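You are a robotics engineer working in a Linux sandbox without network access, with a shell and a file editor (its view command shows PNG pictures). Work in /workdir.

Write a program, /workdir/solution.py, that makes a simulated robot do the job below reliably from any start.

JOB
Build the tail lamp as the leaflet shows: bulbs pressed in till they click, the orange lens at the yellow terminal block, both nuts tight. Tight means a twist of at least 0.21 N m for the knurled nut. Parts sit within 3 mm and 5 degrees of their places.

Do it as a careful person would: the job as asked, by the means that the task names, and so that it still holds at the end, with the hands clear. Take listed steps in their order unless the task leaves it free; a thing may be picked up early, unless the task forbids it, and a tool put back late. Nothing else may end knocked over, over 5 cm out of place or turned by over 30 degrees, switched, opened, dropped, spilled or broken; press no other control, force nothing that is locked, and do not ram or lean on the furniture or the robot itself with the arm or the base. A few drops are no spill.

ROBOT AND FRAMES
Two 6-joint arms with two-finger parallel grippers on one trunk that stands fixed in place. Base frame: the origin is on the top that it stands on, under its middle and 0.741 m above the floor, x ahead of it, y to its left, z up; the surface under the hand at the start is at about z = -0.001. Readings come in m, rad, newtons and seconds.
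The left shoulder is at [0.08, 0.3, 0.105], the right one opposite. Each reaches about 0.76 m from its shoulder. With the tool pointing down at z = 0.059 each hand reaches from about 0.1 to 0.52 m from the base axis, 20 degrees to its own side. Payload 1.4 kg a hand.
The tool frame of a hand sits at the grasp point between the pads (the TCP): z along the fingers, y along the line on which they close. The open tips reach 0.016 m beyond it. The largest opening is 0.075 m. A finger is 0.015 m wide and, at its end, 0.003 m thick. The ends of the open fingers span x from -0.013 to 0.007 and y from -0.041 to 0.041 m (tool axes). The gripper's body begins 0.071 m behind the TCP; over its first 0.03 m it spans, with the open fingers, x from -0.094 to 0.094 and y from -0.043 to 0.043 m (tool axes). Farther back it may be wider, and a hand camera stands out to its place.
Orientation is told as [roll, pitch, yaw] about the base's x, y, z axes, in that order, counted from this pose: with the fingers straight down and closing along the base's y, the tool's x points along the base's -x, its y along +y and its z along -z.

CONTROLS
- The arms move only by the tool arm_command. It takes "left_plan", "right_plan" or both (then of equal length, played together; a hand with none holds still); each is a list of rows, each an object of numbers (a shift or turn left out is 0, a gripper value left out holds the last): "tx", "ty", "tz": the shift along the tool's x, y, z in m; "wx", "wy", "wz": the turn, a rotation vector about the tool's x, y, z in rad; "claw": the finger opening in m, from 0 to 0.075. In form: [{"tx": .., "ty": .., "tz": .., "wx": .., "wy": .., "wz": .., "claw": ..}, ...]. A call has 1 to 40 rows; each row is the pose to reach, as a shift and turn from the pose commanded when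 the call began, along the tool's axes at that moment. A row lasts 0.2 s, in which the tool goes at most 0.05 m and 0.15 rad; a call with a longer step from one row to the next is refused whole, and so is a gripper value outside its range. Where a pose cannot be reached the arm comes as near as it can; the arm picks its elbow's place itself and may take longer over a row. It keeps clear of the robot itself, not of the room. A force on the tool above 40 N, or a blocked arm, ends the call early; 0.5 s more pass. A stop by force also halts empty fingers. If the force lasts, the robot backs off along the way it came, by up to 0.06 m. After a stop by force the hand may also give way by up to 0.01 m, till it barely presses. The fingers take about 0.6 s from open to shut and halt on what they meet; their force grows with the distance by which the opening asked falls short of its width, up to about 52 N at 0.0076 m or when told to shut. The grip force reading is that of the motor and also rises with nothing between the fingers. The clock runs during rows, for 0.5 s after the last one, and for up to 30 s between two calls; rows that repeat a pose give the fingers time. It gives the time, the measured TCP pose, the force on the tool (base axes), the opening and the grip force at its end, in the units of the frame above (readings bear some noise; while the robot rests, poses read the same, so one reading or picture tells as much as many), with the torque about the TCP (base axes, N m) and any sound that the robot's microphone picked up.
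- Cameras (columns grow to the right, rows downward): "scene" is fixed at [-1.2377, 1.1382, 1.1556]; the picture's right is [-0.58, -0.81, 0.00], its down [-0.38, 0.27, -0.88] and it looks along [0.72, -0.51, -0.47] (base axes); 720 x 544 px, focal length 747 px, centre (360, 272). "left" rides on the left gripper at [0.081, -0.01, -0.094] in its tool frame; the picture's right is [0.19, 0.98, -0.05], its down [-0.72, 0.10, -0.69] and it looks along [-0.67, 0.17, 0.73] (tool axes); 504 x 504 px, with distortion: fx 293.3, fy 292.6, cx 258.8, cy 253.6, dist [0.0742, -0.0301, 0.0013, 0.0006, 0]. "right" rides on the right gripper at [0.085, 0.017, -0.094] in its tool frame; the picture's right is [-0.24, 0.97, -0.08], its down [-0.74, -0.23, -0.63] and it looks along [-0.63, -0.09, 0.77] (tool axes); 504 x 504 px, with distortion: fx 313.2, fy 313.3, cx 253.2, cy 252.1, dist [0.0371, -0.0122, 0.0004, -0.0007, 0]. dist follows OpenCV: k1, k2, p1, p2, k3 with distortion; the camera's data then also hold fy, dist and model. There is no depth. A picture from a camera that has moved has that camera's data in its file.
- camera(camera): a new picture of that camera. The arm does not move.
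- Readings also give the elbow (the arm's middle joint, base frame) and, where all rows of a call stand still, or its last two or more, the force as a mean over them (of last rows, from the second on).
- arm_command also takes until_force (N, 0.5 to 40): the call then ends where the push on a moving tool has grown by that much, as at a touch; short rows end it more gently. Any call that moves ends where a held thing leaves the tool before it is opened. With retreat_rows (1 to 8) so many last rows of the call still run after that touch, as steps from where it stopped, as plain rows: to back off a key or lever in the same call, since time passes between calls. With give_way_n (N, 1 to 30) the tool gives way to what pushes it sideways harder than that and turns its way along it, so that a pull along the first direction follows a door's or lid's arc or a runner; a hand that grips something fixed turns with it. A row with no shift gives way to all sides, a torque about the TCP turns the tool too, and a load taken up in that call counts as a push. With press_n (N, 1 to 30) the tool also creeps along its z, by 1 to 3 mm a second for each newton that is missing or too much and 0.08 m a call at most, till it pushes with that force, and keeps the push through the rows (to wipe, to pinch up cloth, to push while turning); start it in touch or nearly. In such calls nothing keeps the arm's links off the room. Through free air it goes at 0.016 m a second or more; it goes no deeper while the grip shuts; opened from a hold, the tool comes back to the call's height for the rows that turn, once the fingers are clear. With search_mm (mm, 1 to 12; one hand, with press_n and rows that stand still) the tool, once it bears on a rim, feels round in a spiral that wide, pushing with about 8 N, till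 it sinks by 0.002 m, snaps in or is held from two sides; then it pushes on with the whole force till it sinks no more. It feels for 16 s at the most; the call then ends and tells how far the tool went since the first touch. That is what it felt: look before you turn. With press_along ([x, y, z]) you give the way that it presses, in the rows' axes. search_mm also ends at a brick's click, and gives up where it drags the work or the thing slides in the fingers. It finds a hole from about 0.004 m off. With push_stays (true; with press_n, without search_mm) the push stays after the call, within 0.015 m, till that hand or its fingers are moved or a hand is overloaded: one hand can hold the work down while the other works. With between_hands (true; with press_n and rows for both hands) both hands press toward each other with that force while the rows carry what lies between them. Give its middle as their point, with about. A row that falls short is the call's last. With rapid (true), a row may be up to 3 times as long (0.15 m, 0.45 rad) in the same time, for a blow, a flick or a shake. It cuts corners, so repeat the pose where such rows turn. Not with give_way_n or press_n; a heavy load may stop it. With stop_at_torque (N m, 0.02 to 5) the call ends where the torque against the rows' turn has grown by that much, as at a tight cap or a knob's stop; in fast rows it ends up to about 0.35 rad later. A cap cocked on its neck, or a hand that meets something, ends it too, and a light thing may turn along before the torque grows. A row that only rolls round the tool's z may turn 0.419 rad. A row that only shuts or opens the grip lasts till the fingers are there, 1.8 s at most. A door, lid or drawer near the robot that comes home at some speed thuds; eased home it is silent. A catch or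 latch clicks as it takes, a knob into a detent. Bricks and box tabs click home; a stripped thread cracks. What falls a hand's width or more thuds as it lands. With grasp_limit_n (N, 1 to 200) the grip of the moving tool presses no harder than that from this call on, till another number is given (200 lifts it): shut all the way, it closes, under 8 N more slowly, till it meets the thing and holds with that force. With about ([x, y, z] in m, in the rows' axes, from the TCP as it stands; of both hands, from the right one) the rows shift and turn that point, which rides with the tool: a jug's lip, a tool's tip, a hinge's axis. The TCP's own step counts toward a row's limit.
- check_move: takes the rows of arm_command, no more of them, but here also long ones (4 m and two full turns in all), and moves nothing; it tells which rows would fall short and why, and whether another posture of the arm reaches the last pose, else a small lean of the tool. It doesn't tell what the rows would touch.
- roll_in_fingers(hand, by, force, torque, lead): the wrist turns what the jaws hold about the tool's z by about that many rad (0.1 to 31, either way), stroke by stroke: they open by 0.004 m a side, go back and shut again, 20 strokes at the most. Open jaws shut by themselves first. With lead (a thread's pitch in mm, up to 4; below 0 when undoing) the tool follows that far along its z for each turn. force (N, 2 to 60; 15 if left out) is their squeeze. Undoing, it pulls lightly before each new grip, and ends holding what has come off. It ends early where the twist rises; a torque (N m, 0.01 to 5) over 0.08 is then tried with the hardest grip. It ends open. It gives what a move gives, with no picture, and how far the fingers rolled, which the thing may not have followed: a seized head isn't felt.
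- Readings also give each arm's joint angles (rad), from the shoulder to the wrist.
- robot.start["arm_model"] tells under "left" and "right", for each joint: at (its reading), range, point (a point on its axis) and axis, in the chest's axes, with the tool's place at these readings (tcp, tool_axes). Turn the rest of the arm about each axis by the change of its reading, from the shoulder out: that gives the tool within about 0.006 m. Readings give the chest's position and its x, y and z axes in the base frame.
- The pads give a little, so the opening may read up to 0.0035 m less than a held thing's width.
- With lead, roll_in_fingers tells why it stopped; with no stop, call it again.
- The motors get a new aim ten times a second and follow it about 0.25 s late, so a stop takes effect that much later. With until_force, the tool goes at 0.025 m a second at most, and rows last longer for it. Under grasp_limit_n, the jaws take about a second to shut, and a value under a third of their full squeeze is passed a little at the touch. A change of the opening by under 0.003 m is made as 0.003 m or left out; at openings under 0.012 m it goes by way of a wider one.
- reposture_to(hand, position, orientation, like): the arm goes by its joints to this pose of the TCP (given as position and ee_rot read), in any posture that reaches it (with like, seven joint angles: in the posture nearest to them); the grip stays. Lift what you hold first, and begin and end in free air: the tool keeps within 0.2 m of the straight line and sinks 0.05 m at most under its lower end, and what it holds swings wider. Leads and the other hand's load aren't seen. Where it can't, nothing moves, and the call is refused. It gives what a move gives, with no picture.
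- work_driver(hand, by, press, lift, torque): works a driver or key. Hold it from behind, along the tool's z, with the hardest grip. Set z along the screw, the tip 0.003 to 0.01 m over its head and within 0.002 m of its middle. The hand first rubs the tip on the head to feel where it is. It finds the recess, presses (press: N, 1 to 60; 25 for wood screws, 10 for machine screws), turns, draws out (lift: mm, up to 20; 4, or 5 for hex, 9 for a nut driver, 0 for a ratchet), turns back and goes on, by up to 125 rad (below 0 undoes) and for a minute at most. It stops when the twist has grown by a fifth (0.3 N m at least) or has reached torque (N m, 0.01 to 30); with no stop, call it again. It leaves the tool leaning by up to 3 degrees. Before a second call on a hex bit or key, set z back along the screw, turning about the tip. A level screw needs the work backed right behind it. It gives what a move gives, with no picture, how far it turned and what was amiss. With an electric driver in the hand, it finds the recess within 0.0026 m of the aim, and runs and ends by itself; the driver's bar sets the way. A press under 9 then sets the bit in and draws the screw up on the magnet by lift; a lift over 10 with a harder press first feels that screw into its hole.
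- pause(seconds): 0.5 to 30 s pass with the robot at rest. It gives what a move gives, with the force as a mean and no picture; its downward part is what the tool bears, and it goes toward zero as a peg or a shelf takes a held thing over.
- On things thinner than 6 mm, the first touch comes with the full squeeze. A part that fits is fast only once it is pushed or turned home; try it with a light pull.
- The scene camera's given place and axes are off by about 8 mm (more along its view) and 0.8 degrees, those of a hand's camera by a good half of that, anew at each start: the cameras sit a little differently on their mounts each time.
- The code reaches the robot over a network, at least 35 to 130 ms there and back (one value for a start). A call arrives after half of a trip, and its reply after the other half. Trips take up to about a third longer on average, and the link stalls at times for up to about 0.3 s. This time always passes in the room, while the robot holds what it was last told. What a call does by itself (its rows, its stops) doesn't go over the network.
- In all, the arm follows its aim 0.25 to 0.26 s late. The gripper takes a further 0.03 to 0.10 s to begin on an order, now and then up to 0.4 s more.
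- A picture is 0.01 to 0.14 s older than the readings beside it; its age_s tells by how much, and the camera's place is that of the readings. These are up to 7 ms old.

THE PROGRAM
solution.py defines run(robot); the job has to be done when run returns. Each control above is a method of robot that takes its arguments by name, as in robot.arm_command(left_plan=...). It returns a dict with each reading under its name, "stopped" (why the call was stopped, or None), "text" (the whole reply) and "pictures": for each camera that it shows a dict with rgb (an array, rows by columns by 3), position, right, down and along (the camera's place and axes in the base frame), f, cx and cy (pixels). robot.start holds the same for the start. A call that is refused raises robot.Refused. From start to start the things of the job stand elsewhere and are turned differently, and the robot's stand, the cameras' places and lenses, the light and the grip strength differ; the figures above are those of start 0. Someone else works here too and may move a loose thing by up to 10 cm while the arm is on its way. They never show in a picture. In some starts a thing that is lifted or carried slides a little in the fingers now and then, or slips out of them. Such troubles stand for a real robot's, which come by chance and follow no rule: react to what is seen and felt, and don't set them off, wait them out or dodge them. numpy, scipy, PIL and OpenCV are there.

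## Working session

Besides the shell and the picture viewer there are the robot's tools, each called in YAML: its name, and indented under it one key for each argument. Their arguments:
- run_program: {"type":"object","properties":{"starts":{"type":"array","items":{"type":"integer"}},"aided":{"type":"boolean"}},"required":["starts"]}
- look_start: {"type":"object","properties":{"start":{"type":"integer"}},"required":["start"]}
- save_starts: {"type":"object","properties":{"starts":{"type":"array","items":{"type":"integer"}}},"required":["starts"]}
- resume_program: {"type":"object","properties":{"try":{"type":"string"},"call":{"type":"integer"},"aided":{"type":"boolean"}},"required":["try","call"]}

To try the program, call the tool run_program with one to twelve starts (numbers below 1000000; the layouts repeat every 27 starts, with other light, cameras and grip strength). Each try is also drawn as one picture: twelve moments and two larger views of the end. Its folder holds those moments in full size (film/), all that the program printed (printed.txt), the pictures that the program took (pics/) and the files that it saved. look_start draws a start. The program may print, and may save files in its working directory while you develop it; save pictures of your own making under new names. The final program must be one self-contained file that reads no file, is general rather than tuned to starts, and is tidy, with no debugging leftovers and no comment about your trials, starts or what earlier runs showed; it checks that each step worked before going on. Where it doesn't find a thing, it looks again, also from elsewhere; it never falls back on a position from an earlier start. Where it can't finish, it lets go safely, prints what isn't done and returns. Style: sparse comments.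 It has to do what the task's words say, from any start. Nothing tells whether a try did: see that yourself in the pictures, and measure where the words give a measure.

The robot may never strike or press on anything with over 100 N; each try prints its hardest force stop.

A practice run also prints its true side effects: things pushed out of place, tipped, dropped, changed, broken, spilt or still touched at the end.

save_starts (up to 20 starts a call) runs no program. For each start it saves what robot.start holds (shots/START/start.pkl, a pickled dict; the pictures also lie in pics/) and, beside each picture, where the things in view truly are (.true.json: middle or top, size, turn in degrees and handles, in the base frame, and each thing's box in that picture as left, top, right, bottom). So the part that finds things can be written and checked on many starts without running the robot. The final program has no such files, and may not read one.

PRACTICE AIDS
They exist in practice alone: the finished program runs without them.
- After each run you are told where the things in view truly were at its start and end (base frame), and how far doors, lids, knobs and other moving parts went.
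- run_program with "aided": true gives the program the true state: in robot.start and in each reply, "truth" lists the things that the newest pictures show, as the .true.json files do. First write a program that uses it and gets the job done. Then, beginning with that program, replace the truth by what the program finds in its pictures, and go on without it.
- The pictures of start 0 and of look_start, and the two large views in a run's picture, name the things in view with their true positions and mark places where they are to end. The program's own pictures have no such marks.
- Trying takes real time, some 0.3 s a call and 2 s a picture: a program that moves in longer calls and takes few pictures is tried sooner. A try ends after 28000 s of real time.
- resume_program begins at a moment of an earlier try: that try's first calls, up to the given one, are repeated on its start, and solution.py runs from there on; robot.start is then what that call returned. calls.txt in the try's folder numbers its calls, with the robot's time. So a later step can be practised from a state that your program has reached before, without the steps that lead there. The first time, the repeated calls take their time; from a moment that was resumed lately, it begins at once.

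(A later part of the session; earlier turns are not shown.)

```bash
cd /workdir && cat src/d_vision.py
```

```text
# ---------------------------------------------------------------- pictures

def greenness(rgb):
    return np.log((rgb[..., 1] + 10) / (rgb[..., 0] + 10))


def looks(tint, rgb):
    r, g, b = np.moveaxis(rgb, -1, 0)
    value = rgb.max(-1)
    saturation, warmth = 1 - (rgb.min(-1) + 1) / (value + 1), (g - b) / np.maximum(r - b, 1)
    return {'white': (saturation < 0.3) & (value > 80),
            'red': (r == value) & (saturation > 0.45) & (warmth < 0.22),
            'orange': (saturation > 0.45) & (warmth > 0.25) & (warmth < 0.9),
            'brass': (saturation > 0.3) & (warmth > 0.3) & (warmth < 1.4),
            'cork': (saturation > 0.3) & (warmth > 0.2) & (warmth < 0.9) & (value > 75),
            'black': (saturation < 0.3) | (value < 75)}[tint]


class View:
    """One picture with its camera. T takes camera coordinates to the base frame."""
    BINS = 8

    def __init__(self, picture):
        self.rgb = np.ascontiguousarray(picture['rgb'])
        self.focal = np.array([picture['f'], picture.get('fy', picture['f'])])
        self.centre = np.array([picture['cx'], picture['cy']]) - 0.5
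        self.distortion = [float(v) for v in picture.get('dist', np.zeros(5))]
        axes = np.column_stack([picture['right'], picture['down'], picture['along']])
        self.T = pose(picture['position'], Rotation.from_matrix(axes).as_matrix())
        self.image = cv2.GaussianBlur(self.rgb.astype(np.float32), (0, 0), 0.7)
        self.free = np.zeros(self.rgb.shape[:2], np.uint8)
        self.free[3:-3, 3:-3] = 1
        self.maps, self.distances = {}, None

    @property
    def eye(self):
        return self.T[:3, 3]

    pivot = eye

    def lens(self, C):
        depth = np.maximum(C[..., 2], 1e-3)
        x, y = C[..., 0] / depth, C[..., 1] / depth
        k1, k2, p1, p2, k3 = self.distortion
        r = np.minimum(x * x + y * y, 2.2)
        gain = 1 + r * (k1 + r * (k2 + r * k3)) + 2 * np.clip(p1 * y + p2 * x, -0.01, 0.01)
        return np.stack([x * gain + p2 * r, y * gain + p1 * r], -1) * self.focal + self.centre

    def project(self, P):
        return self.lens((P - self.eye) @ self.T[:3, :3])

    def cells(self, uv):
        rows, columns = self.free.shape
        return np.clip(uv[..., 1] + 0.5, 0, rows - 1).astype(int), np.clip(uv[..., 0] + 0.5, 0, columns - 1).astype(int)

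    def sees(self, P):
        return (self.free[self.cells(self.project(P))] > 0) & ((P - self.eye) @ self.T[:3, 2] > 0.02)

    def colours(self, uv):
        uv = uv.astype(np.float32)
        flat = uv.reshape(-1, uv.shape[-2], 2)
        return cv2.remap(self.image, flat, None, cv2.INTER_LINEAR, borderMode=cv2.BORDER_REPLICATE).reshape(
            uv.shape[:-1] + (3,))

    def blank(self, P, margin):
        """Leaves out what the convex hull of the points covers."""
        P = P[(P - self.eye) @ self.T[:3, 2] > 0.02]
        if len(P) > 2:
            hull = cv2.convexHull(np.clip(self.project(P), -3000, 3000).round().astype(np.int32))
            cv2.fillConvexPoly(self.free, hull, 0)
            cv2.polylines(self.free, [hull], True, 0, 2 * margin)

    def edge_distances(self):
        if self.distances is None:
            root = 16 * np.sqrt(cv2.GaussianBlur(self.image, (0, 0), 0.7) + 8)
            gx, gy = (cv2.Sobel(root, cv2.CV_32F, *order, scale=0.125) for order in ((1, 0), (0, 1)))
            xx, yy, xy = (cv2.transform(a * b, np.ones((1, 3))) for a, b in ((gx, gx), (gy, gy), (gx, gy)))
            normal, strength = 0.5 * np.arctan2(2 * xy, xx - yy), np.sqrt(xx + yy)
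            floor = max(2.0, 3.0 * float(np.percentile(strength[::4, ::4], 30)))
            parts = [(20 * strength * f(normal)).astype(np.int16) for f in (np.cos, np.sin)]
            found = cv2.Canny(*parts, 20 * floor, 34 * floor, L2gradient=True) > 0
            slot = np.floor(normal / np.pi * self.BINS).astype(int) % self.BINS
            self.distances = np.array([np.minimum(8 * cv2.distanceTransform(
                np.uint8(~(found & ((slot == b) | (slot == (b - 1) % self.BINS)))), cv2.DIST_L2, 3), 255)
                for b in range(self.BINS)], np.uint8)
        return self.distances

    def edge_map(self, blur):
        """For each edge direction: how near an edge is, less what chance would give round about."""
        if blur not in self.maps:
            table = (120 * np.exp(-0.5 * (np.arange(256) / 8 / blur) ** 2)).astype(np.uint8)
            size = int(16 + 10 * blur)
            near = [cv2.LUT(d, table) for d in self.edge_distances()]
            self.maps[blur] = np.array([m.view(np.int8) - cv2.blur(m, (size, size)).view(np.int8) for m in near])
        return self.maps[blur]

    def normals(self, P, tangent):
        uv = self.project(P)
        t = unit(self.project(P + 2e-4 * tangent) - uv)
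        return uv, np.stack([-t[..., 1], t[..., 0]], -1)

    def evidence(self, uv, normal, blur):
        slot = np.round(np.arctan2(normal[..., 1], normal[..., 0]) / np.pi * self.BINS).astype(int) % self.BINS
        cells = self.cells(uv)
        return self.edge_map(blur)[(slot, *cells)] * self.free[cells] / 120

    def match(self, P, tangent, reach, green_inside=False):
        """The likeliest picture edge across each model point: its place, normal and weight."""
        uv, normal = self.normals(P, tangent)
        steps = np.arange(-reach - 1, reach + 1.01, 0.5)
        across = uv[:, None] + normal[:, None] * steps[:, None]
        sideways = normal[:, None, ::-1] * [1, -1]
        profile = sum(self.colours(across + k * sideways) for k in (-1, 0, 1)) / 3
        slope = norm(profile[:, 2:] - profile[:, :-2], axis=2)
        slope *= 8 / np.sqrt(profile.mean((1, 2)) + 8)[:, None]
        inner = slope[:, 1:-1]
        merit = np.sqrt(inner) * np.exp(-0.8 * (steps[2:-2] / reach) ** 2)
        merit *= (inner >= slope[:, :-2]) & (inner > slope[:, 2:]) & (inner > 2)
        if green_inside:
            green = greenness(profile)
            merit *= green[:, :-4] - green[:, 4:] > 0.08
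        best, rows = merit.argmax(1), np.arange(len(P))
        a, b, c = (slope[rows, best + i] for i in range(3))
        found = merit[rows, best] > 0
        shift = np.where(found, steps[best + 2] + 0.25 * (a - c) / np.minimum(a - 2 * b + c, -1e-6), 0)
        return uv + normal * shift[:, None], normal, found * np.minimum(b / 6, 1)


def unhidden(view, P, things):
    keep = np.ones(len(P), bool)
    if len(P):
        middle = P.mean(0)
        spread = norm(P - middle, axis=1).max()
        for thing in things:
            if to_segment(thing.pivot, view.eye, middle) < thing.reach + spread:
                keep &= ~thing.hides(view.eye, P)
    return keep


def outline(thing, view, scene):
    P, tangent = thing.edges(view.eye)
    keep = view.sees(P)
    P, tangent = P[keep], tangent[keep]
    keep = unhidden(view, P, [other for other in scene if other is not thing])
    return P[keep], tangent[keep]


def agreement(thing, views, scene):
    """The visible points of the thing's outline, and how far the pictures bear out each."""
    pieces = [(np.zeros((0, 3)), np.zeros(0))]
    for view in views:
        P, tangent = outline(thing, view, scene)
        if len(P):
            target, normal, weight = view.match(P, tangent, 2, thing.kind == 'board')
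            near = np.abs(((view.project(P) - target) * normal).sum(1)) < 0.9
            pieces.append((P, np.minimum(1.5 * weight, 1) * near))
    return joined(pieces)


def support(thing, views, scene):
    """The share of the thing's visible outline that the pictures bear out, and its number of points."""
    good = agreement(thing, views, scene)[1]
    return good.sum() / (len(good) + 4), len(good)


def tint_share(tint, P, views, scene):
    """For each point: the share of the views showing it in which it has that tint, and their number."""
    votes = counts = np.zeros(len(P))
    for view in views:
        shown = view.sees(P)
        shown[shown] = unhidden(view, P[shown], scene)
        votes, counts = votes + shown * looks(tint, view.image[view.cells(view.project(P))]), counts + shown
    return votes / np.maximum(counts, 1), counts


def spread(shift, rise, tilt, yaw):
    return np.diag([shift, shift, rise, tilt, tilt, yaw]) ** 2 + 1e-12 * np.eye(6)


def fit(things, views, scene, doubts, reaches=(5, 3, 2, 1.5), noise=0.7):
    """Moves the things and cameras named in doubts, within their covariances, so that outlines meet edges.

    Returns the covariance that is left for each.
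    """
    slots = {body: slice(6 * i, 6 * i + 6) for i, body in enumerate(doubts)}
    prior, moved = block_diag(*map(inv, doubts.values())), np.zeros(6 * len(slots))
    for stage, reach in enumerate(reaches):
        if stage % 2 == 0:
            outlines = [(thing, view, *outline(thing, view, scene)) for thing in things for view in views]
            outlines = [(thing, view, thing.local(P), T @ thing.T[:3, :3]) for thing, view, P, T in outlines if len(P)]
        matches = [view.match(thing.at(P), T @ thing.T[:3, :3].T, reach, thing.kind == 'board')
                   for thing, view, P, T in outlines]
        for _ in range(3):
            A, b = prior.copy(), -prior @ moved
            for (thing, view, local, _), (target, normal, weight) in zip(outlines, matches):
                P = thing.at(local)
                values = ((view.project(P + 1e-5 * np.eye(4, 3)[:, None]) - target) * normal).sum(-1)
                miss, slope = values[3], (values[:3] - values[3]).T / 1e-5
                weight = weight / (1 + (miss / max(0.45, reach / 4)) ** 2) ** (1 + (reach <= 2)) / noise ** 2
                blocks = [(slots[body], sign * np.c_[slope, np.cross(P - body.pivot, slope)])
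                          for body, sign in ((thing, 1), (thing.carrier, 1), (view, -1)) if body in slots]
                for rows, J in blocks:
                    b[rows] -= J.T @ (weight * miss)
                    for columns, K in blocks:
                        A[rows, columns] += J.T @ (weight[:, None] * K)
            step = np.linalg.solve(A, b)
            moved += step
            for body, slot in slots.items():
                body.T = twist(step[slot], body.pivot) @ body.T
    covariance = inv(A)
    return {body: covariance[slot, slot] for body, slot in slots.items()}


def rate(motions, outlines, blur):
    """How well the outlines would meet picture edges after each of the motions."""
    total = np.zeros(len(motions))
    for view, P, tangent in outlines:
        thin = len(P) // 90 + 1
        P, tangent = P[::thin], tangent[::thin]
        for first in range(0, len(motions), 2000):
            M = motions[first:first + 2000]
            uv, normal = view.normals(put(M, P), tangent @ np.swapaxes(M[:, :3, :3], 1, 2))
            total[first:first + 2000] += thin * view.evidence(uv, normal, blur).sum(1)
    return total


def best_of(rated, count):
    return [entry for _, entry in sorted(rated, key=lambda pair: -pair[0])[:count]]


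def peaks(places, scores, apart, count):
    order, chosen = np.argsort(-scores)[:4000], []
    while len(order) and len(chosen) < count:
        chosen.append(order[0])
        order = order[norm(places[order] - places[order[0]], axis=1) > apart]
    return chosen


def likely_motions(things, views, scene, doubt, pivot, draws=2500, count=5):
    """Random search for the common motions of the things that bring them onto picture edges."""
    outlines = []
    for view in views:
        P, tangent = joined([thing.edges(view.eye) for thing in things])
        uv = view.project(P)
        keep = (np.abs(uv - view.centre) < view.centre + 40).all(1)
        keep &= unhidden(view, P, scene)
        if keep.any():
            outlines.append((view, P[keep], tangent[keep]))
    root = np.linalg.cholesky(doubt)
    x = RNG.normal(size=(draws, 6)) @ root.T
    marks = things[0].pivot + things[0].reach * np.vstack([np.eye(3), -np.eye(3)])
    places = views[0].project(put(twist(x, pivot), marks)).reshape(draws, -1)
    found = []
    for best in x[peaks(places, rate(twist(x, pivot), outlines, 4), 16, count)]:
        for size, blur in ((0.3, 4), (0.15, 4), (0.1, 1.5), (0.05, 1.5)):
            near = best + size * np.r_[np.zeros((1, 6)), RNG.normal(size=(120, 6))] @ root.T
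            best = near[rate(twist(near, pivot), outlines, blur).argmax()]
        found.append(twist(best, pivot))
    return found


def best_fit(thing, starts, views, scene, doubt):
    """Fits the thing from each start, leaves it at the best result and returns its support."""
    results = []
    for thing.T in starts:
        fit([thing], views, scene, {thing: doubt})
        share, count = support(thing, views, scene)
        results.append(((share - 0.25) * count, share, thing.T))
    _, share, thing.T = max(results, key=lambda result: result[0])
    return share


def track(thing, views, scene, doubt, **search):
    others = [other for other in scene if other is not thing]
    motions = likely_motions([thing], views, others, doubt, thing.pivot, **search)
    return best_fit(thing, [thing.T] + [M @ thing.T for M in motions], views, scene, doubt)


def sweep(thing, places, views, scene, blur, tile=0.06):
    """How well the thing, turned as it is, would meet picture edges with its origin at each of the places."""
    scores, counts, start = np.zeros(len(places)), np.zeros(len(places)), thing.T
    tiles = np.floor(places[:, :2] / tile) @ [1000, 1]
    for key in np.unique(tiles):
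        members = np.flatnonzero(tiles == key)
        middle = places[members].mean(0)
        thing.T = pose(middle, start[:3, :3])
        for view in views:
            if not view.sees(places[members]).any() and thing.reach < tile:
                continue
            P, tangent = thing.edges(view.eye)
            thin = len(P) // (40 if thing.reach < 0.05 else 90) + 1
            P, normal = P[::thin], view.normals(P[::thin], tangent[::thin])[1]
            shown = members[unhidden(view, places[members] - middle + thing.pivot, scene)]
            uv = view.project(P + (places[shown] - middle)[:, None])
            scores[shown] += view.evidence(uv, normal, blur).sum(1) / len(P)
            counts[shown] += view.free[view.cells(uv)].mean(1)
    thing.T = start
    return scores / (counts + 0.7)
```

```bash
cd /workdir && cat src/e_cell.py
```

```text
# ---------------------------------------------------------------- the two arms among the things

def bearing(azimuth, tilt):
    return np.array([np.cos(azimuth) * np.sin(tilt), np.sin(azimuth) * np.sin(tilt), np.cos(tilt)])


class Cell:
    """Where things are, and how to move and look without touching them."""
    BLIND_FLOOR = 0.09

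    def __init__(self, robot):
        self.robot = robot
        self.left, self.right = self.arms = Arm(robot, 'left'), Arm(robot, 'right')
        self.k = MM
        self.things = []
        self.housing = self.board = self.leaflet = None
        self.floor = self.BLIND_FLOOR

    def other(self, arm):
        return self.right if arm is self.left else self.left

    @property
    def table(self):
        return self.board.at(-BOARD * Z)[2]

    def ground(self, P):
        """The height of the board or table under each of the points."""
        on_board = (np.abs(self.board.local(P)[..., :2]) < SHAPES['board'][1].half).all(-1)
        return np.where(on_board, self.board.T[2, 3], self.table)

    def add(self, kind, T, name=None):
        self.things.append(Thing(kind, T, self.k, name))
        return self.things[-1]

    def loaded_balls(self, arm, q, gap):
        centres, radii = arm.balls(q, gap)
        if arm.held is None:
            return centres, radii
        load = LOAD_BALLS[arm.held.kind] * self.k
        return np.concatenate([centres, put(arm.tool_at(q) @ arm.grip, load[:, :3])], -2), np.r_[radii, load[:, 3]]

    def clearance(self, arm, q, gap, ignore=(), floor=None, loaded=True):
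        """The least room round the arm for each of the postures q; room round the robot itself counts less."""
        centres, radii = self.loaded_balls(arm, q, gap) if loaded else arm.balls(q, gap)
        room = (centres[..., 2] - radii)[:, radii < 0.04].min(1) - (self.floor if floor is None else floor)
        for thing in self.things:
            if thing is not arm.held and thing not in ignore:
                near = norm(centres - thing.pivot, axis=-1) < thing.reach + 0.07
                gaps = np.full(near.shape, 0.07)
                gaps[near] = thing.distance(centres[near])
                room = np.minimum(room, (gaps - radii).min(1))
        upper = put(arm.links(q)[1], arm.points[1:3])
        hand = radii < 0.04
        own = to_segment(centres[:, hand], upper[:, :1], upper[:, 1:]) - 0.046
        foot = to_segment(centres[:, hand], arm.base, arm.base + 0.1 * Z) - 0.065
        mast = to_segment(centres, 0 * Z, Z) - 0.065
        room = np.min([room, (np.minimum(own, foot) - radii[hand]).min(1), (mast - radii).min(1)], 0)
        other = self.other(arm)
        theirs, their_radii = other.balls(other.q, other.gap)
        pick = lambda r: (r > 0.005) | (np.arange(len(r)) % 3 == 0)
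        mine, its = pick(radii), pick(their_radii)
        apart = norm(centres[:, mine, None] - theirs[its], axis=-1) - radii[mine, None] - their_radii[its]
        return np.minimum(room, apart.min((1, 2)) - 0.02)

    def route(self, arm, goal, gap):
        """A clear way in joint space, over raised waypoints if need be."""
        floor = min(self.floor, arm.tool[2, 3] - 0.03, arm.tool_at(goal)[2, 3] - 0.03)
        ends = self.clearance(arm, np.array([arm.q, goal]), gap, floor=floor)

        def raised(q, by):
            T = shifted(arm.tool_at(q), by * Z)
            return np.clip(arm.joints_for(T), arm.limits[:, 0] + [0, 0, 0.4, 0, 0, 0] + 0.05, arm.limits[:, 1] - 0.05)

        def detours():
            yield []
            for up, down in ((0, 0.04), (0.04, 0), (0.04, 0.04), (0.08, 0.08), (0.13, 0.13)):
                yield [raised(arm.q, up), raised(goal, down)]
            for _ in range(60):
                middle = (arm.q + goal) / 2 + RNG.normal(size=6) * 0.35
                yield [raised(arm.q, RNG.uniform(0, 0.06)), raised(middle, 0.05), raised(goal, RNG.uniform(0, 0.06))]

        best, refusals = (-0.008, None), 0
        for via in detours():
            stops = [arm.q] + via + [goal]
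            way = np.vstack([np.linspace(a, b, int(np.abs(b - a).max() / 0.04) + 2) for a, b in zip(stops, stops[1:])])
            gone = np.r_[0, np.cumsum(np.abs(np.diff(way, axis=0)).max(1))]
            wanted = np.minimum(0.014, np.minimum(ends[0] + 0.05 * gone, ends[1] + 0.05 * (gone[-1] - gone)) - 0.002)
            spare = (self.clearance(arm, way, gap, floor=floor) - wanted).min()
            if spare > best[0]:
                if self.allowed(arm, way):
                    best = (spare, way)
                else:
                    refusals += 1
            if best[0] >= 0 or refusals > 3:
                break
        return best[1]

    def allowed(self, arm, way):
        rows = arm.rows(way[np.linspace(0, len(way) - 1, min(len(way), 16)).astype(int)][1:])
        try:
            return 'fall short' not in self.robot.check_move(**{arm.side + '_plan': rows})['text']
        except self.robot.Refused:
            return False

    def travel(self, arm, goals, gap=None):
        """Goes to the first of the postures that a clear way leads to, and returns its index."""
        arm.trim = np.eye(4)
        for index, goal in enumerate(np.reshape(goals, (-1, 6))[:6]):
            way = self.route(arm, goal, max(arm.gap, gap or 0))
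            if way is not None:
                if not arm.follow(way, 0.12 if arm.held else 0.17, claw=gap):
                    raise Setback(f'the {arm.side} arm was stopped on its way')
                return index
        raise Setback(f'the {arm.side} arm has no clear way')

    def park(self, arm):
        side = np.sign(arm.base[1])
        headings = side * np.array([0.9, 0.6, 1.2]) if arm is self.left else np.array([0.2, 0, -0.3])
        R = about(Z, headings)
        goals = arm.joints_for(pose(arm.base + R @ [0.25, 0, 0.13], R @ FINGERS_DOWN))
        if np.abs(goals - arm.q).max(1).min() > 0.1:
            self.travel(arm, goals)

    def blank_view(self, arm, picture):
        view = View(picture)
        view.arm, view.q, view.gap = arm, arm.q + arm.play, arm.gap
        view.T = arm.tool @ arm.mount
        for hull in hand_hulls(arm.gap):
            view.blank(put(arm.tool, hull), arm.mask_margin)
        return view

    def photo(self, arm):
        picture = self.robot.camera(camera=arm.side)['pictures'][arm.side]
        view, other = self.blank_view(arm, picture), self.other(arm)
        for hull in hand_hulls(other.gap):
            view.blank(put(other.tool, hull), 4)
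        for centre, r in zip(*other.balls(other.q, other.gap)):
            if r > 0.011:
                view.blank(centre + r * circle(0 * Z, 1)[1] @ swing(Z, centre - view.eye).T, 1)
        return view

    def vantages(self, arm, points, toward, distance, loose=0.3, ignore=()):
        """Postures from which the camera sees the points from about that side and distance, the best first."""
        points = np.reshape(points, (-1, 3))
        target, n = points.mean(0), 5000
        sides = unit(unit(toward) + RNG.normal(size=(n, 3)) * RNG.uniform(0.05, 0.8, (n, 1)))
        stretch, off = RNG.normal(size=n) * 0.2, RNG.normal(size=(n, 3)) * [0.2, 0.15, 0]
        rays = unit([0, -0.36, 1] + off)
        cameras = pose(target + sides * distance * np.exp(stretch)[:, None],
                       turn(sides * RNG.uniform(-np.pi, np.pi, (n, 1))) @ swing(rays, -sides))
        q = arm.joints_for(cameras @ inv(arm.mount))
        cost = (between(sides, toward) / loose) ** 2 + (stretch / 0.2) ** 2 + (norm(off, axis=1) / 0.3) ** 2
        cost += 0.3 * ((q - arm.q) ** 2).sum(1)
        keep = np.flatnonzero(arm.leeway(q) > 0.08)
        frame = self.blank_view(arm, self.robot.start['pictures'][arm.side])
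        roomy = cv2.erode(frame.free, np.ones((21, 21), np.uint8))
        cost[keep] += 12 * (1 - roomy[frame.cells(frame.lens(put(inv(cameras[keep]), points)))].mean(1))
        keep, chosen = keep[np.argsort(cost[keep])], []
        for first in range(0, len(keep), 60):
            batch = keep[first:first + 60]
            chosen += list(batch[self.clearance(arm, q[batch], arm.gap) > 0.014])
            if len(chosen) > 25:
                break
        blockers = [thing for thing in self.things if thing not in ignore]
        for i in chosen[:60]:
            frame.T = cameras[i]
            cost[i] += 8 * (1 - unhidden(frame, points, blockers).mean())
        return q[sorted(chosen[:60], key=lambda i: cost[i])]

    def look(self, arm, points, toward=Z, distance=0.2, **options):
        self.travel(arm, self.vantages(arm, points, toward, distance, **options))
        return self.photo(arm)

    def camera_doubt(self, view, joints=np.eye(6) * 0.002 ** 2):
        J = view.arm.jacobian(view.q, view.eye)
        return J @ joints @ J.T + spread(0.3 * MM, 0.3 * MM, 0.001, 0.001)

    @property
    def lamp(self):
        return [thing for thing in self.things if self.housing in (thing, thing.carrier)]

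    def anchor(self, views, loose={}):
        """Fits the cameras, the lamp and the loose things, which are given with their doubts, to the pictures."""
        doubts = {view: self.camera_doubt(view) for view in views}
        doubts.update({self.housing: spread(0.001, 0, 0, 0.006), **loose})
        fit(list(dict.fromkeys([self.board, *self.lamp, *loose])), views, self.things, doubts, (4, 3, 2, 1.5))

    def register(self, view, landmarks, doubt):
        """Finds the camera's pose from the landmarks in its picture; returns their support and its covariance."""
        start, results = view.T, []
        for M in [np.eye(4)] + likely_motions(landmarks, [view], landmarks, doubt, view.eye):
            view.T = inv(M) @ start
            left = fit(landmarks, [view], self.things, {view: 4 * doubt})[view]
            shares, counts = np.array([support(thing, [view], self.things) for thing in landmarks]).T
            results.append(((shares - 0.25) @ counts, shares @ counts / (counts.sum() + 10), view.T, left))
        _, share, view.T, left = max(results, key=lambda result: result[0])
        return share, left


class Calibration:
    """Finds the housing and its board and, from views of them, the errors of the joints and camera mounts."""
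    OFFSETS = [0.003, 0.012, 0.012, 0.04, 0.035, 0.045]
    STAND = [0.01, 0.005, 0.003, 0.006, 0.018, 0.015]
    MOUNT = np.diag([0.003, 0.003, 0.006, 0.007, 0.007, 0.007]) ** 2

    def __init__(self, cell):
        self.cell, self.views, self.sightings = cell, [], []
        self.mounts = {}
        for arm in cell.arms:
            R = np.kron(np.eye(2), arm.mount[:3, :3])
            self.mounts[arm] = (arm.mount, R @ self.MOUNT @ R.T)
        self.x = np.zeros(41)

    def run(self):
        cell = self.cell
        self.find_housing()
        for arm in cell.arms:
            home = np.arctan2(*(arm.base - cell.housing.pivot)[1::-1])
            cell.park(cell.other(arm))
            for azimuth, tilt, distance, x, y in self.tour(arm):
                spots = cell.housing.pivot + [x, y, 0] + np.outer([-0.09, 0, 0.09], cell.housing.T[:3, 0])
                self.sight(cell.look(arm, spots, bearing(home + azimuth, tilt), distance))
            arm.mask_margin = 2
            if cell.board is None:
                self.find_board()
            self.refine()
        for arm in cell.arms:
            if sum(view.arm is arm for view, *_ in self.sightings) < 5:
                raise Setback(f'the {arm.side} arm could not be calibrated')

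    def tour(self, arm):
        if arm is self.cell.left:
            return [(0, 0.4, 0.25, 0, 0), (1.3, 0.5, 0.25, 0, 0), (-1.3, 0.4, 0.27, 0, 0.03), (0.5, 0.8, 0.2, 0.04, 0),
                    (0.6, 0.4, 0.3, 0.08, 0.14), (-1.5, 0.8, 0.2, 0, 0), (1.8, 0.8, 0.22, 0, 0.05),
                    (0, 0, 0.18, 0, -0.03), (2.0, 0.4, 0.27, 0.06, 0.15), (-0.7, 0.5, 0.28, 0.05, 0.12)]
        return [(0, 0.5, 0.27, 0, 0), (0.8, 0.7, 0.26, 0, 0), (-0.8, 0.7, 0.26, 0.02, 0), (0, 1.0, 0.3, 0.03, 0),
                (0, 0.3, 0.2, 0, -0.06), (0.6, 1.0, 0.22, 0, -0.03), (-0.7, 1.0, 0.22, 0.02, -0.03),
                (0.1, 0.75, 0.36, 0.04, -0.03), (-1.4, 0.4, 0.24, 0.03, -0.05), (1.4, 0.4, 0.24, 0.03, -0.05)]

    def find_housing(self):
        cell = self.cell
        housing = Thing('housing', np.eye(4), MM)
        for x, y in ((0.26, 0.17), (0.3, 0.3), (0.28, 0.05), (0.38, 0.17), (0.25, 0.42), (0.2, 0.15)):
            view = cell.look(cell.left, grid((x - 0.05, x + 0.05), (y - 0.15, y, y + 0.15), (0.02,)), Z, 0.3)
            places = grid(x + np.arange(-0.12, 0.12, 0.005), y + np.arange(-0.14, 0.14, 0.005), (0.003,))
            guesses = []
            for yaw in np.radians(np.arange(-130, -49, 4)):
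                housing.T = pose(R=about(Z, yaw))
                scores = sweep(housing, places, [view], [], 4, tile=0.3)
                guesses += [(scores[i], pose(places[i], about(Z, yaw))) for i in peaks(places, scores, 0.025, 3)]
            doubt, starts = spread(0.008, 0.018, 0.04, 0.03), []
            for housing.T in best_of(guesses, 8):
                starts += [M @ housing.T for M in likely_motions([housing], [view], [], doubt, housing.pivot, count=2)]
            if best_fit(housing, starts, [view], [], doubt) > 0.6 and support(housing, [view], [])[1] > 120:
                cell.housing = housing
                cell.things.append(housing)
                self.origin = pose(housing.T[:3, 3], about(Z, np.arctan2(housing.T[1, 0], housing.T[0, 0])))
                cell.leaflet = cell.add('leaflet', self.origin @ pose([0.05, 0.235, -0.01], about(X, LEAFLET_LEAN)))
                self.views.append(view)
                self.record(view)
                return self.solve()
        raise Setback('the housing was not found')

    def find_board(self):
        cell = self.cell
        views = [view for view, *_ in self.sightings]
        board, mat, guesses = Thing('board', cell.housing.T, cell.k), SHAPES['board'][0], []
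        places = cell.housing.at(grid(np.arange(-120, 120, 4), np.arange(-120, 120, 4), (0,)))
        for yaw in np.radians(np.arange(-9, 10, 3)):
            poses, scores = pose(places, about(Z, yaw) @ cell.housing.T[:3, :3]), 0
            inner, outer = (put(poses, (mat.P + d * mat.N)[::3] * cell.k) for d in (-6, 6))
            for view in views:
                a, b = (greenness(view.image[view.cells(view.project(P))]) for P in (inner, outer))
                scores = scores + (np.clip(a - b, -0.2, 0.2) * view.sees(outer) * view.sees(inner)).sum(1)
            guesses.append((scores.max(), poses[scores.argmax()]))
        board.T = max(guesses, key=lambda guess: guess[0])[1]
        for view in self.views:
            view.T = view.arm.tool_at(view.q) @ view.arm.mount
        doubts = {board: spread(0.005, 0, 0, 0.03), **dict.fromkeys(self.views, spread(0.003, 0.003, 0.012, 0.012))}
        fit([cell.housing, board], self.views, cell.things, doubts, (9, 7, 5, 3, 2))
        if support(board, views, cell.things)[0] < 0.4:
            raise Setback('the board was not found')
        cell.board = board
        cell.things.append(board)

    @property
    def landmarks(self):
        return [thing for thing in (self.cell.housing, self.cell.board) if thing]

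    def sight(self, view):
        self.views.append(view)
        q = view.q + view.arm.sag(view.q)
        poses = np.array([self.seen_from_housing(x, view.arm, q) for x in self.x + 1e-5 * np.eye(len(self.x))])
        poses[:, :3, 3] *= self.cell.k
        J = twist_of(self.cell.housing.T @ poses @ inv(view.T), view.eye).T / 1e-5
        doubt = 2 * J @ self.covariance @ J.T + 4 * self.cell.camera_doubt(view)
        self.cell.register(view, self.landmarks, doubt)
        self.record(view)
        self.solve()

    def record(self, view):
        cell = self.cell
        share, count = support(cell.housing, [view], cell.things)
        if share < 0.55 or count < (30 if cell.board else 80):
            return
        left = fit(self.landmarks, [view], cell.things, {view: spread(0.02, 0.02, 0.1, 0.1)}, (2, 1.5))[view]
        relative = inv(cell.housing.T) @ view.T
        relative[:3, 3] /= cell.k
        doubt = left + cell.camera_doubt(view, np.eye(6) * 0.0012 ** 2)
        self.sightings.append((view, view.q + view.arm.sag(view.q), relative, inv(np.linalg.cholesky(doubt))))

    def unpack(self, x):
        housing = twist(np.r_[x[:3], 0, 0, x[3]], self.origin[:3, 3]) @ self.origin
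        return housing, MM * (1 + x[4]), dict(zip(self.cell.arms, x[5:].reshape(2, 3, 6)))

    def chain(self, arm, errors):
        mount = self.mounts[arm][0]
        return twist(errors[0], arm.base), errors[1], twist(errors[2], mount[:3, 3]) @ mount

    def seen_from_housing(self, x, arm, q):
        housing, k, errors = self.unpack(x)
        stand, offset, mount = self.chain(arm, errors[arm])
        relative = inv(housing) @ stand @ arm.forward(q + offset) @ mount
        relative[:3, 3] /= k
        return relative

    def misfit(self, x):
        housing, k, errors = self.unpack(x)
        terms = [x[:4] / 0.1, [(housing[2, 3] - 0.004) / 0.015, x[4] / 0.05]]
        for arm, error in errors.items():
            stand, offset, mount = self.chain(arm, error)
            terms += [error[0] / self.STAND, error[1] / self.OFFSETS,
                      np.linalg.solve(np.linalg.cholesky(self.mounts[arm][1]), error[2])]
            own = [sighting[1:] for sighting in self.sightings if sighting[0].arm is arm]
            if own:
                q, relative, white = map(np.array, zip(*own))
                relative[:, :3, 3] *= k
                seen, expected = housing @ relative, stand @ arm.forward(q + offset) @ mount
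                miss = np.einsum('nij,nj->ni', white, np.c_[(seen - expected)[:, :3, 3], turn_of(seen @ inv(expected))])
                terms.append((miss / (1 + (miss ** 2).sum(1, keepdims=True) / 25) ** 0.35).ravel())
        return np.concatenate(terms)

    def solve(self):
        cell = self.cell
        result = least_squares(self.misfit, self.x, x_scale=0.01, max_nfev=25, ftol=1e-4)
        self.x, self.covariance = result.x, inv(result.jac.T @ result.jac)
        housing, k, errors = self.unpack(self.x)
        if cell.board:
            relative = inv(cell.housing.T) @ cell.board.T
            cell.board.T, cell.board.k = housing @ pose(relative[:3, 3] * k / cell.k, relative[:3, :3]), k
        cell.housing.T, cell.housing.k, cell.k = housing, k, k
        for arm in cell.arms:
            arm.stand, arm.offset, arm.mount = self.chain(arm, errors[arm])

    def refine(self):
        cell = self.cell
        for _ in range(2):
            for view in self.views:
                view.T = view.arm.tool_at(view.q) @ view.arm.mount
            doubts = {view: spread(0.005, 0.005, 0.02, 0.02) for view in self.views}
            fit(self.landmarks, self.views, cell.things, {cell.board: spread(0.003, 0, 0, 0.01), **doubts})
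            self.sightings = []
            for view in self.views:
                self.record(view)
            self.solve()
```

```bash
cd /workdir && cat src/f_survey.py src/g_job.py
```

```text
# ---------------------------------------------------------------- finding the parts

def ring(r, z, n=8):
    a = np.arange(n) * 2 * np.pi / n
    return np.c_[r * np.cos(a), r * np.sin(a), np.full(n, z)]


def patches(z):
    return grid((-95, -84, -28, 28, 84, 95), (-19, 19), (z,))


MARKS = {**{f'{tint} lens': [(tint, ring(11, 27))] for tint in ('orange', 'red', 'white')},
         'nut': [('brass', ring(8, 16.3))], 'bulb': [('white', ring(8.5, 34))],
         'reflector': [], 'gasket': [('cork', patches(6.2))], 'bezel': [('black', patches(5))]}
SMALL_PARTS = {'orange lens': 1, 'red lens': 1, 'white lens': 1, 'bulb': 3, 'nut': 2}


def credit(thing, views, scene):
    """From 0 to 1, how well outline and colours bear the thing out."""
    P, good = agreement(thing, views, scene)
    share, count = good.sum() / (len(good) + 4), len(good)
    if thing.kind in PLATES:
        x, y, _ = thing.local(P).T
        features = [good[(np.digitize(x, (-90, -28, 28, 90)) == i) & (np.abs(y) < 27)] for i in range(5)]
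        shares = [feature.mean() for feature in features if len(feature) > 7]
        share = (share + min(shares)) / 2 + 0.05 if len(shares) > 2 else 0
    for tint, P in MARKS[thing.name]:
        shares, counts = tint_share(tint, thing.at(P), views, scene + [thing])
        share *= min(1, (shares @ counts + 1) / (counts.sum() + 1) / 0.6)
    return share * min(1, count / 25)


class Survey:
    def __init__(self, cell):
        self.cell = cell

    def run(self, views):
        cell = self.cell
        self.find_block(views)
        self.find_leaflet([view for view in views if view.arm is cell.right])
        cell.add('holders', cell.board.T)
        self.find_plates(PLATES, cell.board.at([505, 10, 10]))
        cell.park(cell.right)
        views = [view for view in views if view.arm is cell.left]
        views += [self.glance(cell.left, cell.board.at([x, y, 10]))
                  for x, y in ((130, 80), (-30, 110), (-160, 110), (-190, -40))]
        for name, count in SMALL_PARTS.items():
            self.search(name, self.places(cell.board.at([0, 30, 0]), (0.2, 0.28)), views, count)
        cell.floor = cell.board.T[2, 3] + 0.04

    def find_plates(self, names, middle):
        cell, missing = self.cell, list(names)
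        for azimuth, x, y in ((3.1, 0, 0), (-1.5, 0.04, 0), (1.5, -0.04, 0), (0, 0.08, 0.05), (3.1, 0, -0.08),
                              (-1.5, 0, 0.1), (3.1, 0.12, 0), (1.5, -0.08, 0)):
            view = self.glance(cell.right, middle + [x, y, 0], bearing(azimuth, 0.3), 0.3, 0.12)
            missing = [name for name in missing if not self.search(name, self.places(middle, (0.18, 0.12)), [view])]
            if not missing:
                break

    def glance(self, arm, point, toward=Z, distance=0.23, size=0.06):
        cell = self.cell
        view = cell.look(arm, point + ring(size, 0, 6), toward, distance, loose=0.45)
        cell.anchor([view])
        return view

    def find_block(self, views):
        """Turns the housing's frame so that the terminal block is at its negative end."""
        housing, spots = self.cell.housing, BLOCK + grid((-10, 0, 10), (-4, 2), (0,))
        here, there = (tint_share('brass', housing.at(spots * [s, s, 1]), views, [housing])[0].mean() for s in (1, -1))
        if abs(here - there) < 0.2:
            raise Setback('the yellow terminal block was not found')
        if there > here:
            housing.T = housing.T @ pose(R=about(Z, np.pi))
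        self.cell.add('block', housing.T).ride(housing)

    def find_leaflet(self, views):
        cell, guesses = self.cell, []
        leaflet, others = Thing('leaflet', np.eye(4), MM), [cell.housing]
        places = cell.board.at(grid(np.arange(0, 400, 4), np.arange(135, 300, 4), (2 - BOARD,)))
        for yaw in np.radians(np.arange(-6, 7, 2)):
            leaflet.T = pose(R=about(Z, yaw) @ cell.board.T[:3, :3] @ about(X, LEAFLET_LEAN))
            scores = sweep(leaflet, places, views, others, 2.5, tile=0.2)
            guesses += [(scores[i], shifted(leaflet.T, places[i])) for i in peaks(places, scores, 0.03, 2)]
        if best_fit(leaflet, best_of(guesses, 4), views, others, spread(0.004, 0.002, 0.01, 0.02)) > 0.35:
            cell.leaflet.T = leaflet.T

    def places(self, middle, half, step=0.003):
        P = middle + grid(*(np.arange(-h, h, step) for h in half), (0,))
        P[:, 2] = self.cell.ground(P)
        return P

    def proposals(self, name, places, views):
        cell, kind = self.cell, name.split()[-1]
        probe = Thing('glass' if kind == 'bulb' else kind, np.eye(4), cell.k)
        tint, mark = ('white', 0 * Z) if kind == 'bulb' else (MARKS[name][0][0], MARKS[name][0][1][0] * cell.k)
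        if kind == 'bulb':
            places = np.vstack([places + z * cell.k * Z for z in (GLASS_R, 18, GLASS)])
        for other in cell.things:
            places = places[other.distance(places + probe.pivot) > 0.003]
        shares, counts = tint_share(tint, places + mark, views, cell.things)
        places = places[shares >= 0.5]
        if not len(places):
            return []
        scores = sweep(probe, places, views, cell.things, 2.5)
        return [pose(places[i]) for i in peaks(places, scores, 0.014, 12 if kind == 'bulb' else 6) if scores[i] > 0.08]

    def orient_bulb(self, bulb, views):
        """With the glass where it is, finds which way the brass base points."""
        scene, glass, results = [t for t in self.cell.things if t is not bulb], bulb.pivot, []
        axes = [Z] + [bearing(*a) for a in grid(np.arange(20) * np.pi / 10, np.radians((55, 80, 100)))]
        for axis in axes:
            bulb.T = pose(glass - GLASS * bulb.k * axis, swing(Z, axis))
            spots = bulb.at(grid((-3, 3), (-3, 3), (3, 7, 11)))
            shares, counts = tint_share('brass', spots, views, [Thing('glass', pose(glass), 1.15 * bulb.k)] + scene)
            brass = (shares @ counts + 2) / (counts.sum() + 4)
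            edges = sum(view.evidence(*view.normals(*outline(bulb, view, scene)), 1.5).sum() for view in views)
            if bulb.T[2, 3] > self.cell.table - 0.004:
                results.append((brass * (edges + 1), bulb.T))
        return best_of(results, 3)

    def plate_proposals(self, name, places, views):
        cell, guesses = self.cell, []
        probe = Thing(name, np.eye(4), cell.k)
        places = np.unique(np.round(places / 0.006), axis=0) * [0.006, 0.006, 0] + cell.board.at(10 * Z) * Z
        for yaw in np.radians(np.arange(-24, 25, 3)):
            probe.T = pose(R=about(Z, yaw) @ cell.board.T[:3, :3])
            scores = sweep(probe, places, views, [], 4, tile=0.15)
            guesses += [(scores[i], shifted(probe.T, places[i])) for i in peaks(places, scores, 0.02, 6)]
        scores, poses = map(np.array, zip(*guesses))
        return poses[peaks(put(poses, np.outer([-0.1, 0.1], X)).reshape(-1, 6), scores, 0.03, 5)]

    def examine(self, thing, views):
        """Fits a proposed thing to the views, in whichever way it lies."""
        scene, T = self.cell.things, thing.T
        if thing.kind in PLATES:
            track(thing, views, scene, spread(0.003, 0.004, 0.04, 0.025), draws=600, count=2)
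        elif thing.kind == 'bulb':
            glass = Thing('glass', T, thing.k)
            if best_fit(glass, [T], views, scene, spread(0.003, 0.004, 0, 0)) < 0.35:
                return 0
            thing.T = shifted(glass.T, -GLASS * thing.k * Z)
            best_fit(thing, [thing.T] + self.orient_bulb(thing, views), views, scene, spread(0.003, 0.004, 0.12, 0.12))
        elif 0.25 < best_fit(thing, [T], views, scene, spread(0.003, 0.004, 0.04, 0)) < 0.72:
            guesses, upright = [], thing.T
            places = T[:3, 3] + grid(*[np.arange(-12, 13, 1.5)] * 2, np.arange(-6, 7, 2)) * MM
            for R in turn(ring(0.24, 0)):
                thing.T = pose(R=R)
                scores = sweep(thing, places, views, [], 1.5, tile=1)
                guesses.append((scores.max(), pose(places[scores.argmax()], R)))
            best_fit(thing, [upright] + best_of(guesses, 2), views, scene, spread(0.003, 0.004, 0.1, 0))
        return credit(thing, views, scene) * len(views) / (len(views) + 0.3)

    def search(self, name, places, views, wanted=1):
        """Adds up to so many things of that name that the views show at the places."""
        cell, found, taken = self.cell, [], []
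        for T in (self.plate_proposals if name in PLATES else self.proposals)(name, places, views):
            thing = Thing(name.split()[-1], T, cell.k, name)
            near = sorted((v for v in views if v.sees(T[:3, 3])), key=lambda v: norm(v.eye - T[:3, 3]))[:6]
            if near:
                found.append((self.examine(thing, near), thing))
        for merit, thing in sorted(found, key=lambda entry: -entry[0]):
            thing.merit = merit
            if len(taken) < wanted and merit > 0.55 and all(t.distance(thing.pivot) > 0.006 for t in taken):
                taken.append(thing)
        self.last = found
        cell.things += taken
        return taken


# ---------------------------------------------------------------- handling the parts

HOVER = 0.04
PAD = np.array([0, 0, 0.0115])
WIDTH = {'lens': 41, 'bulb': 22, 'nut': 26, **dict.fromkeys(PLATES, 56)}
SQUEEZE = {'lens': 20, 'bulb': 20, 'nut': 20, **dict.fromkeys(PLATES, 35)}
FINGERTIPS_AT = {'lens': 11, 'nut': 4, **dict.fromkeys(PLATES, -3.5)}
ROUGH, FINE = (1.2 * MM, 1 * MM, 0.04), (0.3 * MM, 1 * MM, 0.03)


def grips(kind, k):
    """The ways to hold a part, as its poses in the tool's frame, and how awkward each is."""
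    tilts = np.radians(np.arange(-70, 71, 5) if kind == 'bulb' else np.arange(-35, 36, 5))
    tilt, offset = grid(tilts, (0, 20, 40, 55, 70, 85) if kind in PLATES else (0,)).T
    overhang = (TIP - PAD[2]) * np.cos(tilt) + np.maximum(-0.007 * np.sin(-tilt), -0.004 * np.sin(tilt))
    height = GLASS * k if kind == 'bulb' else FINGERTIPS_AT[kind] * k + overhang
    held_at = np.outer(offset * k, -X) + np.outer(height, Z)
    return pose(PAD, about(Y, tilt) @ FINGERS_DOWN) @ pose(-held_at), (tilt / 0.5) ** 2 + (offset / 60) ** 2


class Handler:
    def __init__(self, cell):
        self.cell = cell

    def postures(self, arm, thing, T, ways, lift=HOVER):
        """For each way to hold a part that is at T: the cost of its best turn about its own axis, that pose,
        and the room beside the fingers."""
        cell, gap = self.cell, WIDTH[thing.kind] * thing.k + 0.006
        spins = np.arange(0, 6.28, np.pi if thing.kind in PLATES else np.pi / 12)
        if thing.kind not in PLATES:
            T = pose(T[:3, 3], swing(Z, T[:3, 2]) @ about(Z, np.arctan2(T[1, 2], T[0, 2])))
        poses = T @ pose(R=about(Z, spins))
        tools = (poses @ inv(ways)[:, None]).reshape(-1, 4, 4)
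        q, above = arm.joints_for(tools), arm.joints_for(shifted(tools, lift * Z))
        leeway = np.minimum(arm.leeway(q), arm.leeway(above))
        cost, room, ok = np.full(len(q), np.inf), np.zeros(len(q)), np.flatnonzero(leeway > 0.04)
        for posture in (q, above):
            ok = ok[cell.clearance(arm, posture[ok], gap, [thing], cell.table, False) > 0] if len(ok) else ok
        if len(ok):
            beneath = [cell.board] + [part for part in cell.lamp if part.reach > 0.1]
            room[ok] = cell.clearance(arm, q[ok], gap, [thing] + beneath, -1, False)
            cost[ok] = (5 * np.exp(-room / 0.004) + 4 * np.exp(-leeway / 0.15) + 0.1 * q[:, 5] ** 2
                        + (between(tools[:, :3, 2], -Z) / 0.5) ** 2 + (tools[:, 2, 1] / 0.2) ** 2)[ok]
        cost, room = cost.reshape(len(ways), -1), room.reshape(len(ways), -1)
        best = cost.argmin(1)
        return cost.min(1), poses[best], room[np.arange(len(ways)), best]

    def pick(self, arm, thing, goal):
        """Takes the thing up in a grip with which it can be brought to the goal."""
        cell, width = self.cell, WIDTH[thing.kind] * thing.k
        ways, awkward = grips(thing.kind, thing.k)
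        cost, poses, room = self.postures(arm, thing, thing.T, ways)
        cost += awkward + self.postures(arm, thing, goal, ways)[0]
        best = cost.argmin()
        if np.isinf(cost[best]):
            raise Setback(f'there is no way to grip the {thing.name}')
        thing.T, way = poses[best], inv(ways[best])
        gap = min(width + np.clip(room[best] + 0.003, 0.005, 0.016), 0.075)
        cell.travel(arm, arm.joints_for(shifted(thing.T @ way, HOVER * Z)), gap)
        view = cell.photo(arm)
        track(thing, [view], cell.things, spread(0.002, 0.001 + 0.002 * (thing.kind in PLATES), 0.03, 0.03), draws=400, count=1)
        if credit(thing, [view], cell.things) < 0.5:
            cell.things.remove(thing)
            raise Setback(f'the {thing.name} is no longer where it was seen')
        tool = thing.T @ way
        arm.glide(shifted(tool, 0.02 * Z))
        arm.settle(shifted(tool, 0.02 * Z), [PAD], (1.5 * MM, 4 * MM, 0.05), 4)
        arm.glide(shifted(tool, 0.001 * Z), 0.03)
        arm.settle(tool, [PAD], ROUGH, 5)
        if arm.error(tool, [PAD], ROUGH) > 2.5:
            raise Setback(f'the fingers met something at the {thing.name}')
        arm.fingers(0, SQUEEZE[thing.kind])
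        if abs(arm.gap + 0.001 - width) > 0.004:
            raise Setback(f'the fingers missed the {thing.name}')
        arm.held, arm.grip = thing, inv(arm.tool) @ thing.T
        arm.grip[1, 3] -= put(arm.grip @ way, PAD)[1]
        arm.glide(shifted(arm.tool, HOVER * Z), 0.04)
        self.check_hold(arm, [cell.photo(arm)])

    def hold_doubt(self, arm):
        lean = 0.08 if arm.held.kind == 'bulb' else 0.02
        A = np.kron(np.eye(2), arm.tool[:3, :3])
        A[:3, 3:] = np.cross(arm.tool[:3, :3].T, arm.held.pivot - put(arm.tool, PAD)).T
        return A @ np.diag([0.0015, 0.0006, 0.0015, lean, 0.06, lean]) ** 2 @ A.T

    def check_hold(self, arm, views):
        thing, scene = arm.held, self.cell.things
        if arm.gap > WIDTH[thing.kind] * thing.k - 0.008:
            for widen in (1, 9):
                track(thing, views, scene, widen * self.hold_doubt(arm), draws=200 * widen, count=2)
                if support(thing, views, scene)[0] > 0.55:
                    arm.grip = inv(views[0].T @ inv(arm.mount)) @ thing.T
                    return
        raise Setback(f'the {thing.name} has slipped')

    def observe(self, arm):
        """Finds the lamp, the hand and what it holds from both cameras."""
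        cell, thing = self.cell, arm.held
        views = [cell.photo(arm), cell.photo(cell.other(arm))]
        thing.ride(views[0])
        try:
            cell.anchor(views)
            self.check_hold(arm, views)
            cell.anchor(views, {thing: self.hold_doubt(arm)})
        finally:
            thing.ride(None)
        arm.trim = views[0].T @ inv(arm.tool @ arm.mount) @ arm.trim
        arm.grip = inv(arm.tool) @ thing.T
        return views

    def watch(self, arm, points):
        """Brings the other hand's camera to where it sees the points past this hand."""
        cell, other = self.cell, self.cell.other(arm)
        azimuth = np.arctan2(*(other.base - np.mean(points, 0))[1::-1])
        cell.travel(other, cell.vantages(other, points, bearing(azimuth, 0.9), 0.18, ignore=cell.things), 0.075)

    def align(self, arm, entry, guides, tolerance=FINE):
        """Brings the held part just above its entry, a pose in the housing's frame."""
        cell = self.cell
        for attempt in range(6):
            self.observe(arm)
            q = arm.joints_for(cell.housing.T @ entry @ inv(arm.grip))
            target, points = arm.tool_at(q + arm.shoulder_step(q, -0.003)), put(arm.grip, guides * cell.k)
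            if attempt and arm.error(target, points, tolerance) < 1.3:
                return
            if norm(target[:3, 3] - arm.tool[:3, 3]) > 0.005:
                arm.glide(shifted(target, 0.002 * Z), 0.03)
            arm.settle(target, points, tolerance)

    def bring(self, arm, entry, guides):
        """Carries the held part over its entry, and returns that as it is best turned."""
        cell, thing = self.cell, arm.held
        cost, poses, _ = self.postures(arm, thing, cell.housing.T @ entry, arm.grip[None], 0.02)
        if np.isinf(cost[0]):
            raise Setback(f'the {thing.name} cannot be set in as it is held')
        cell.travel(arm, arm.joints_for(shifted(poses[0] @ inv(arm.grip), 0.018 * Z)))
        self.watch(arm, put(poses[0], guides * cell.k))
        return inv(cell.housing.T) @ poses[0]
```

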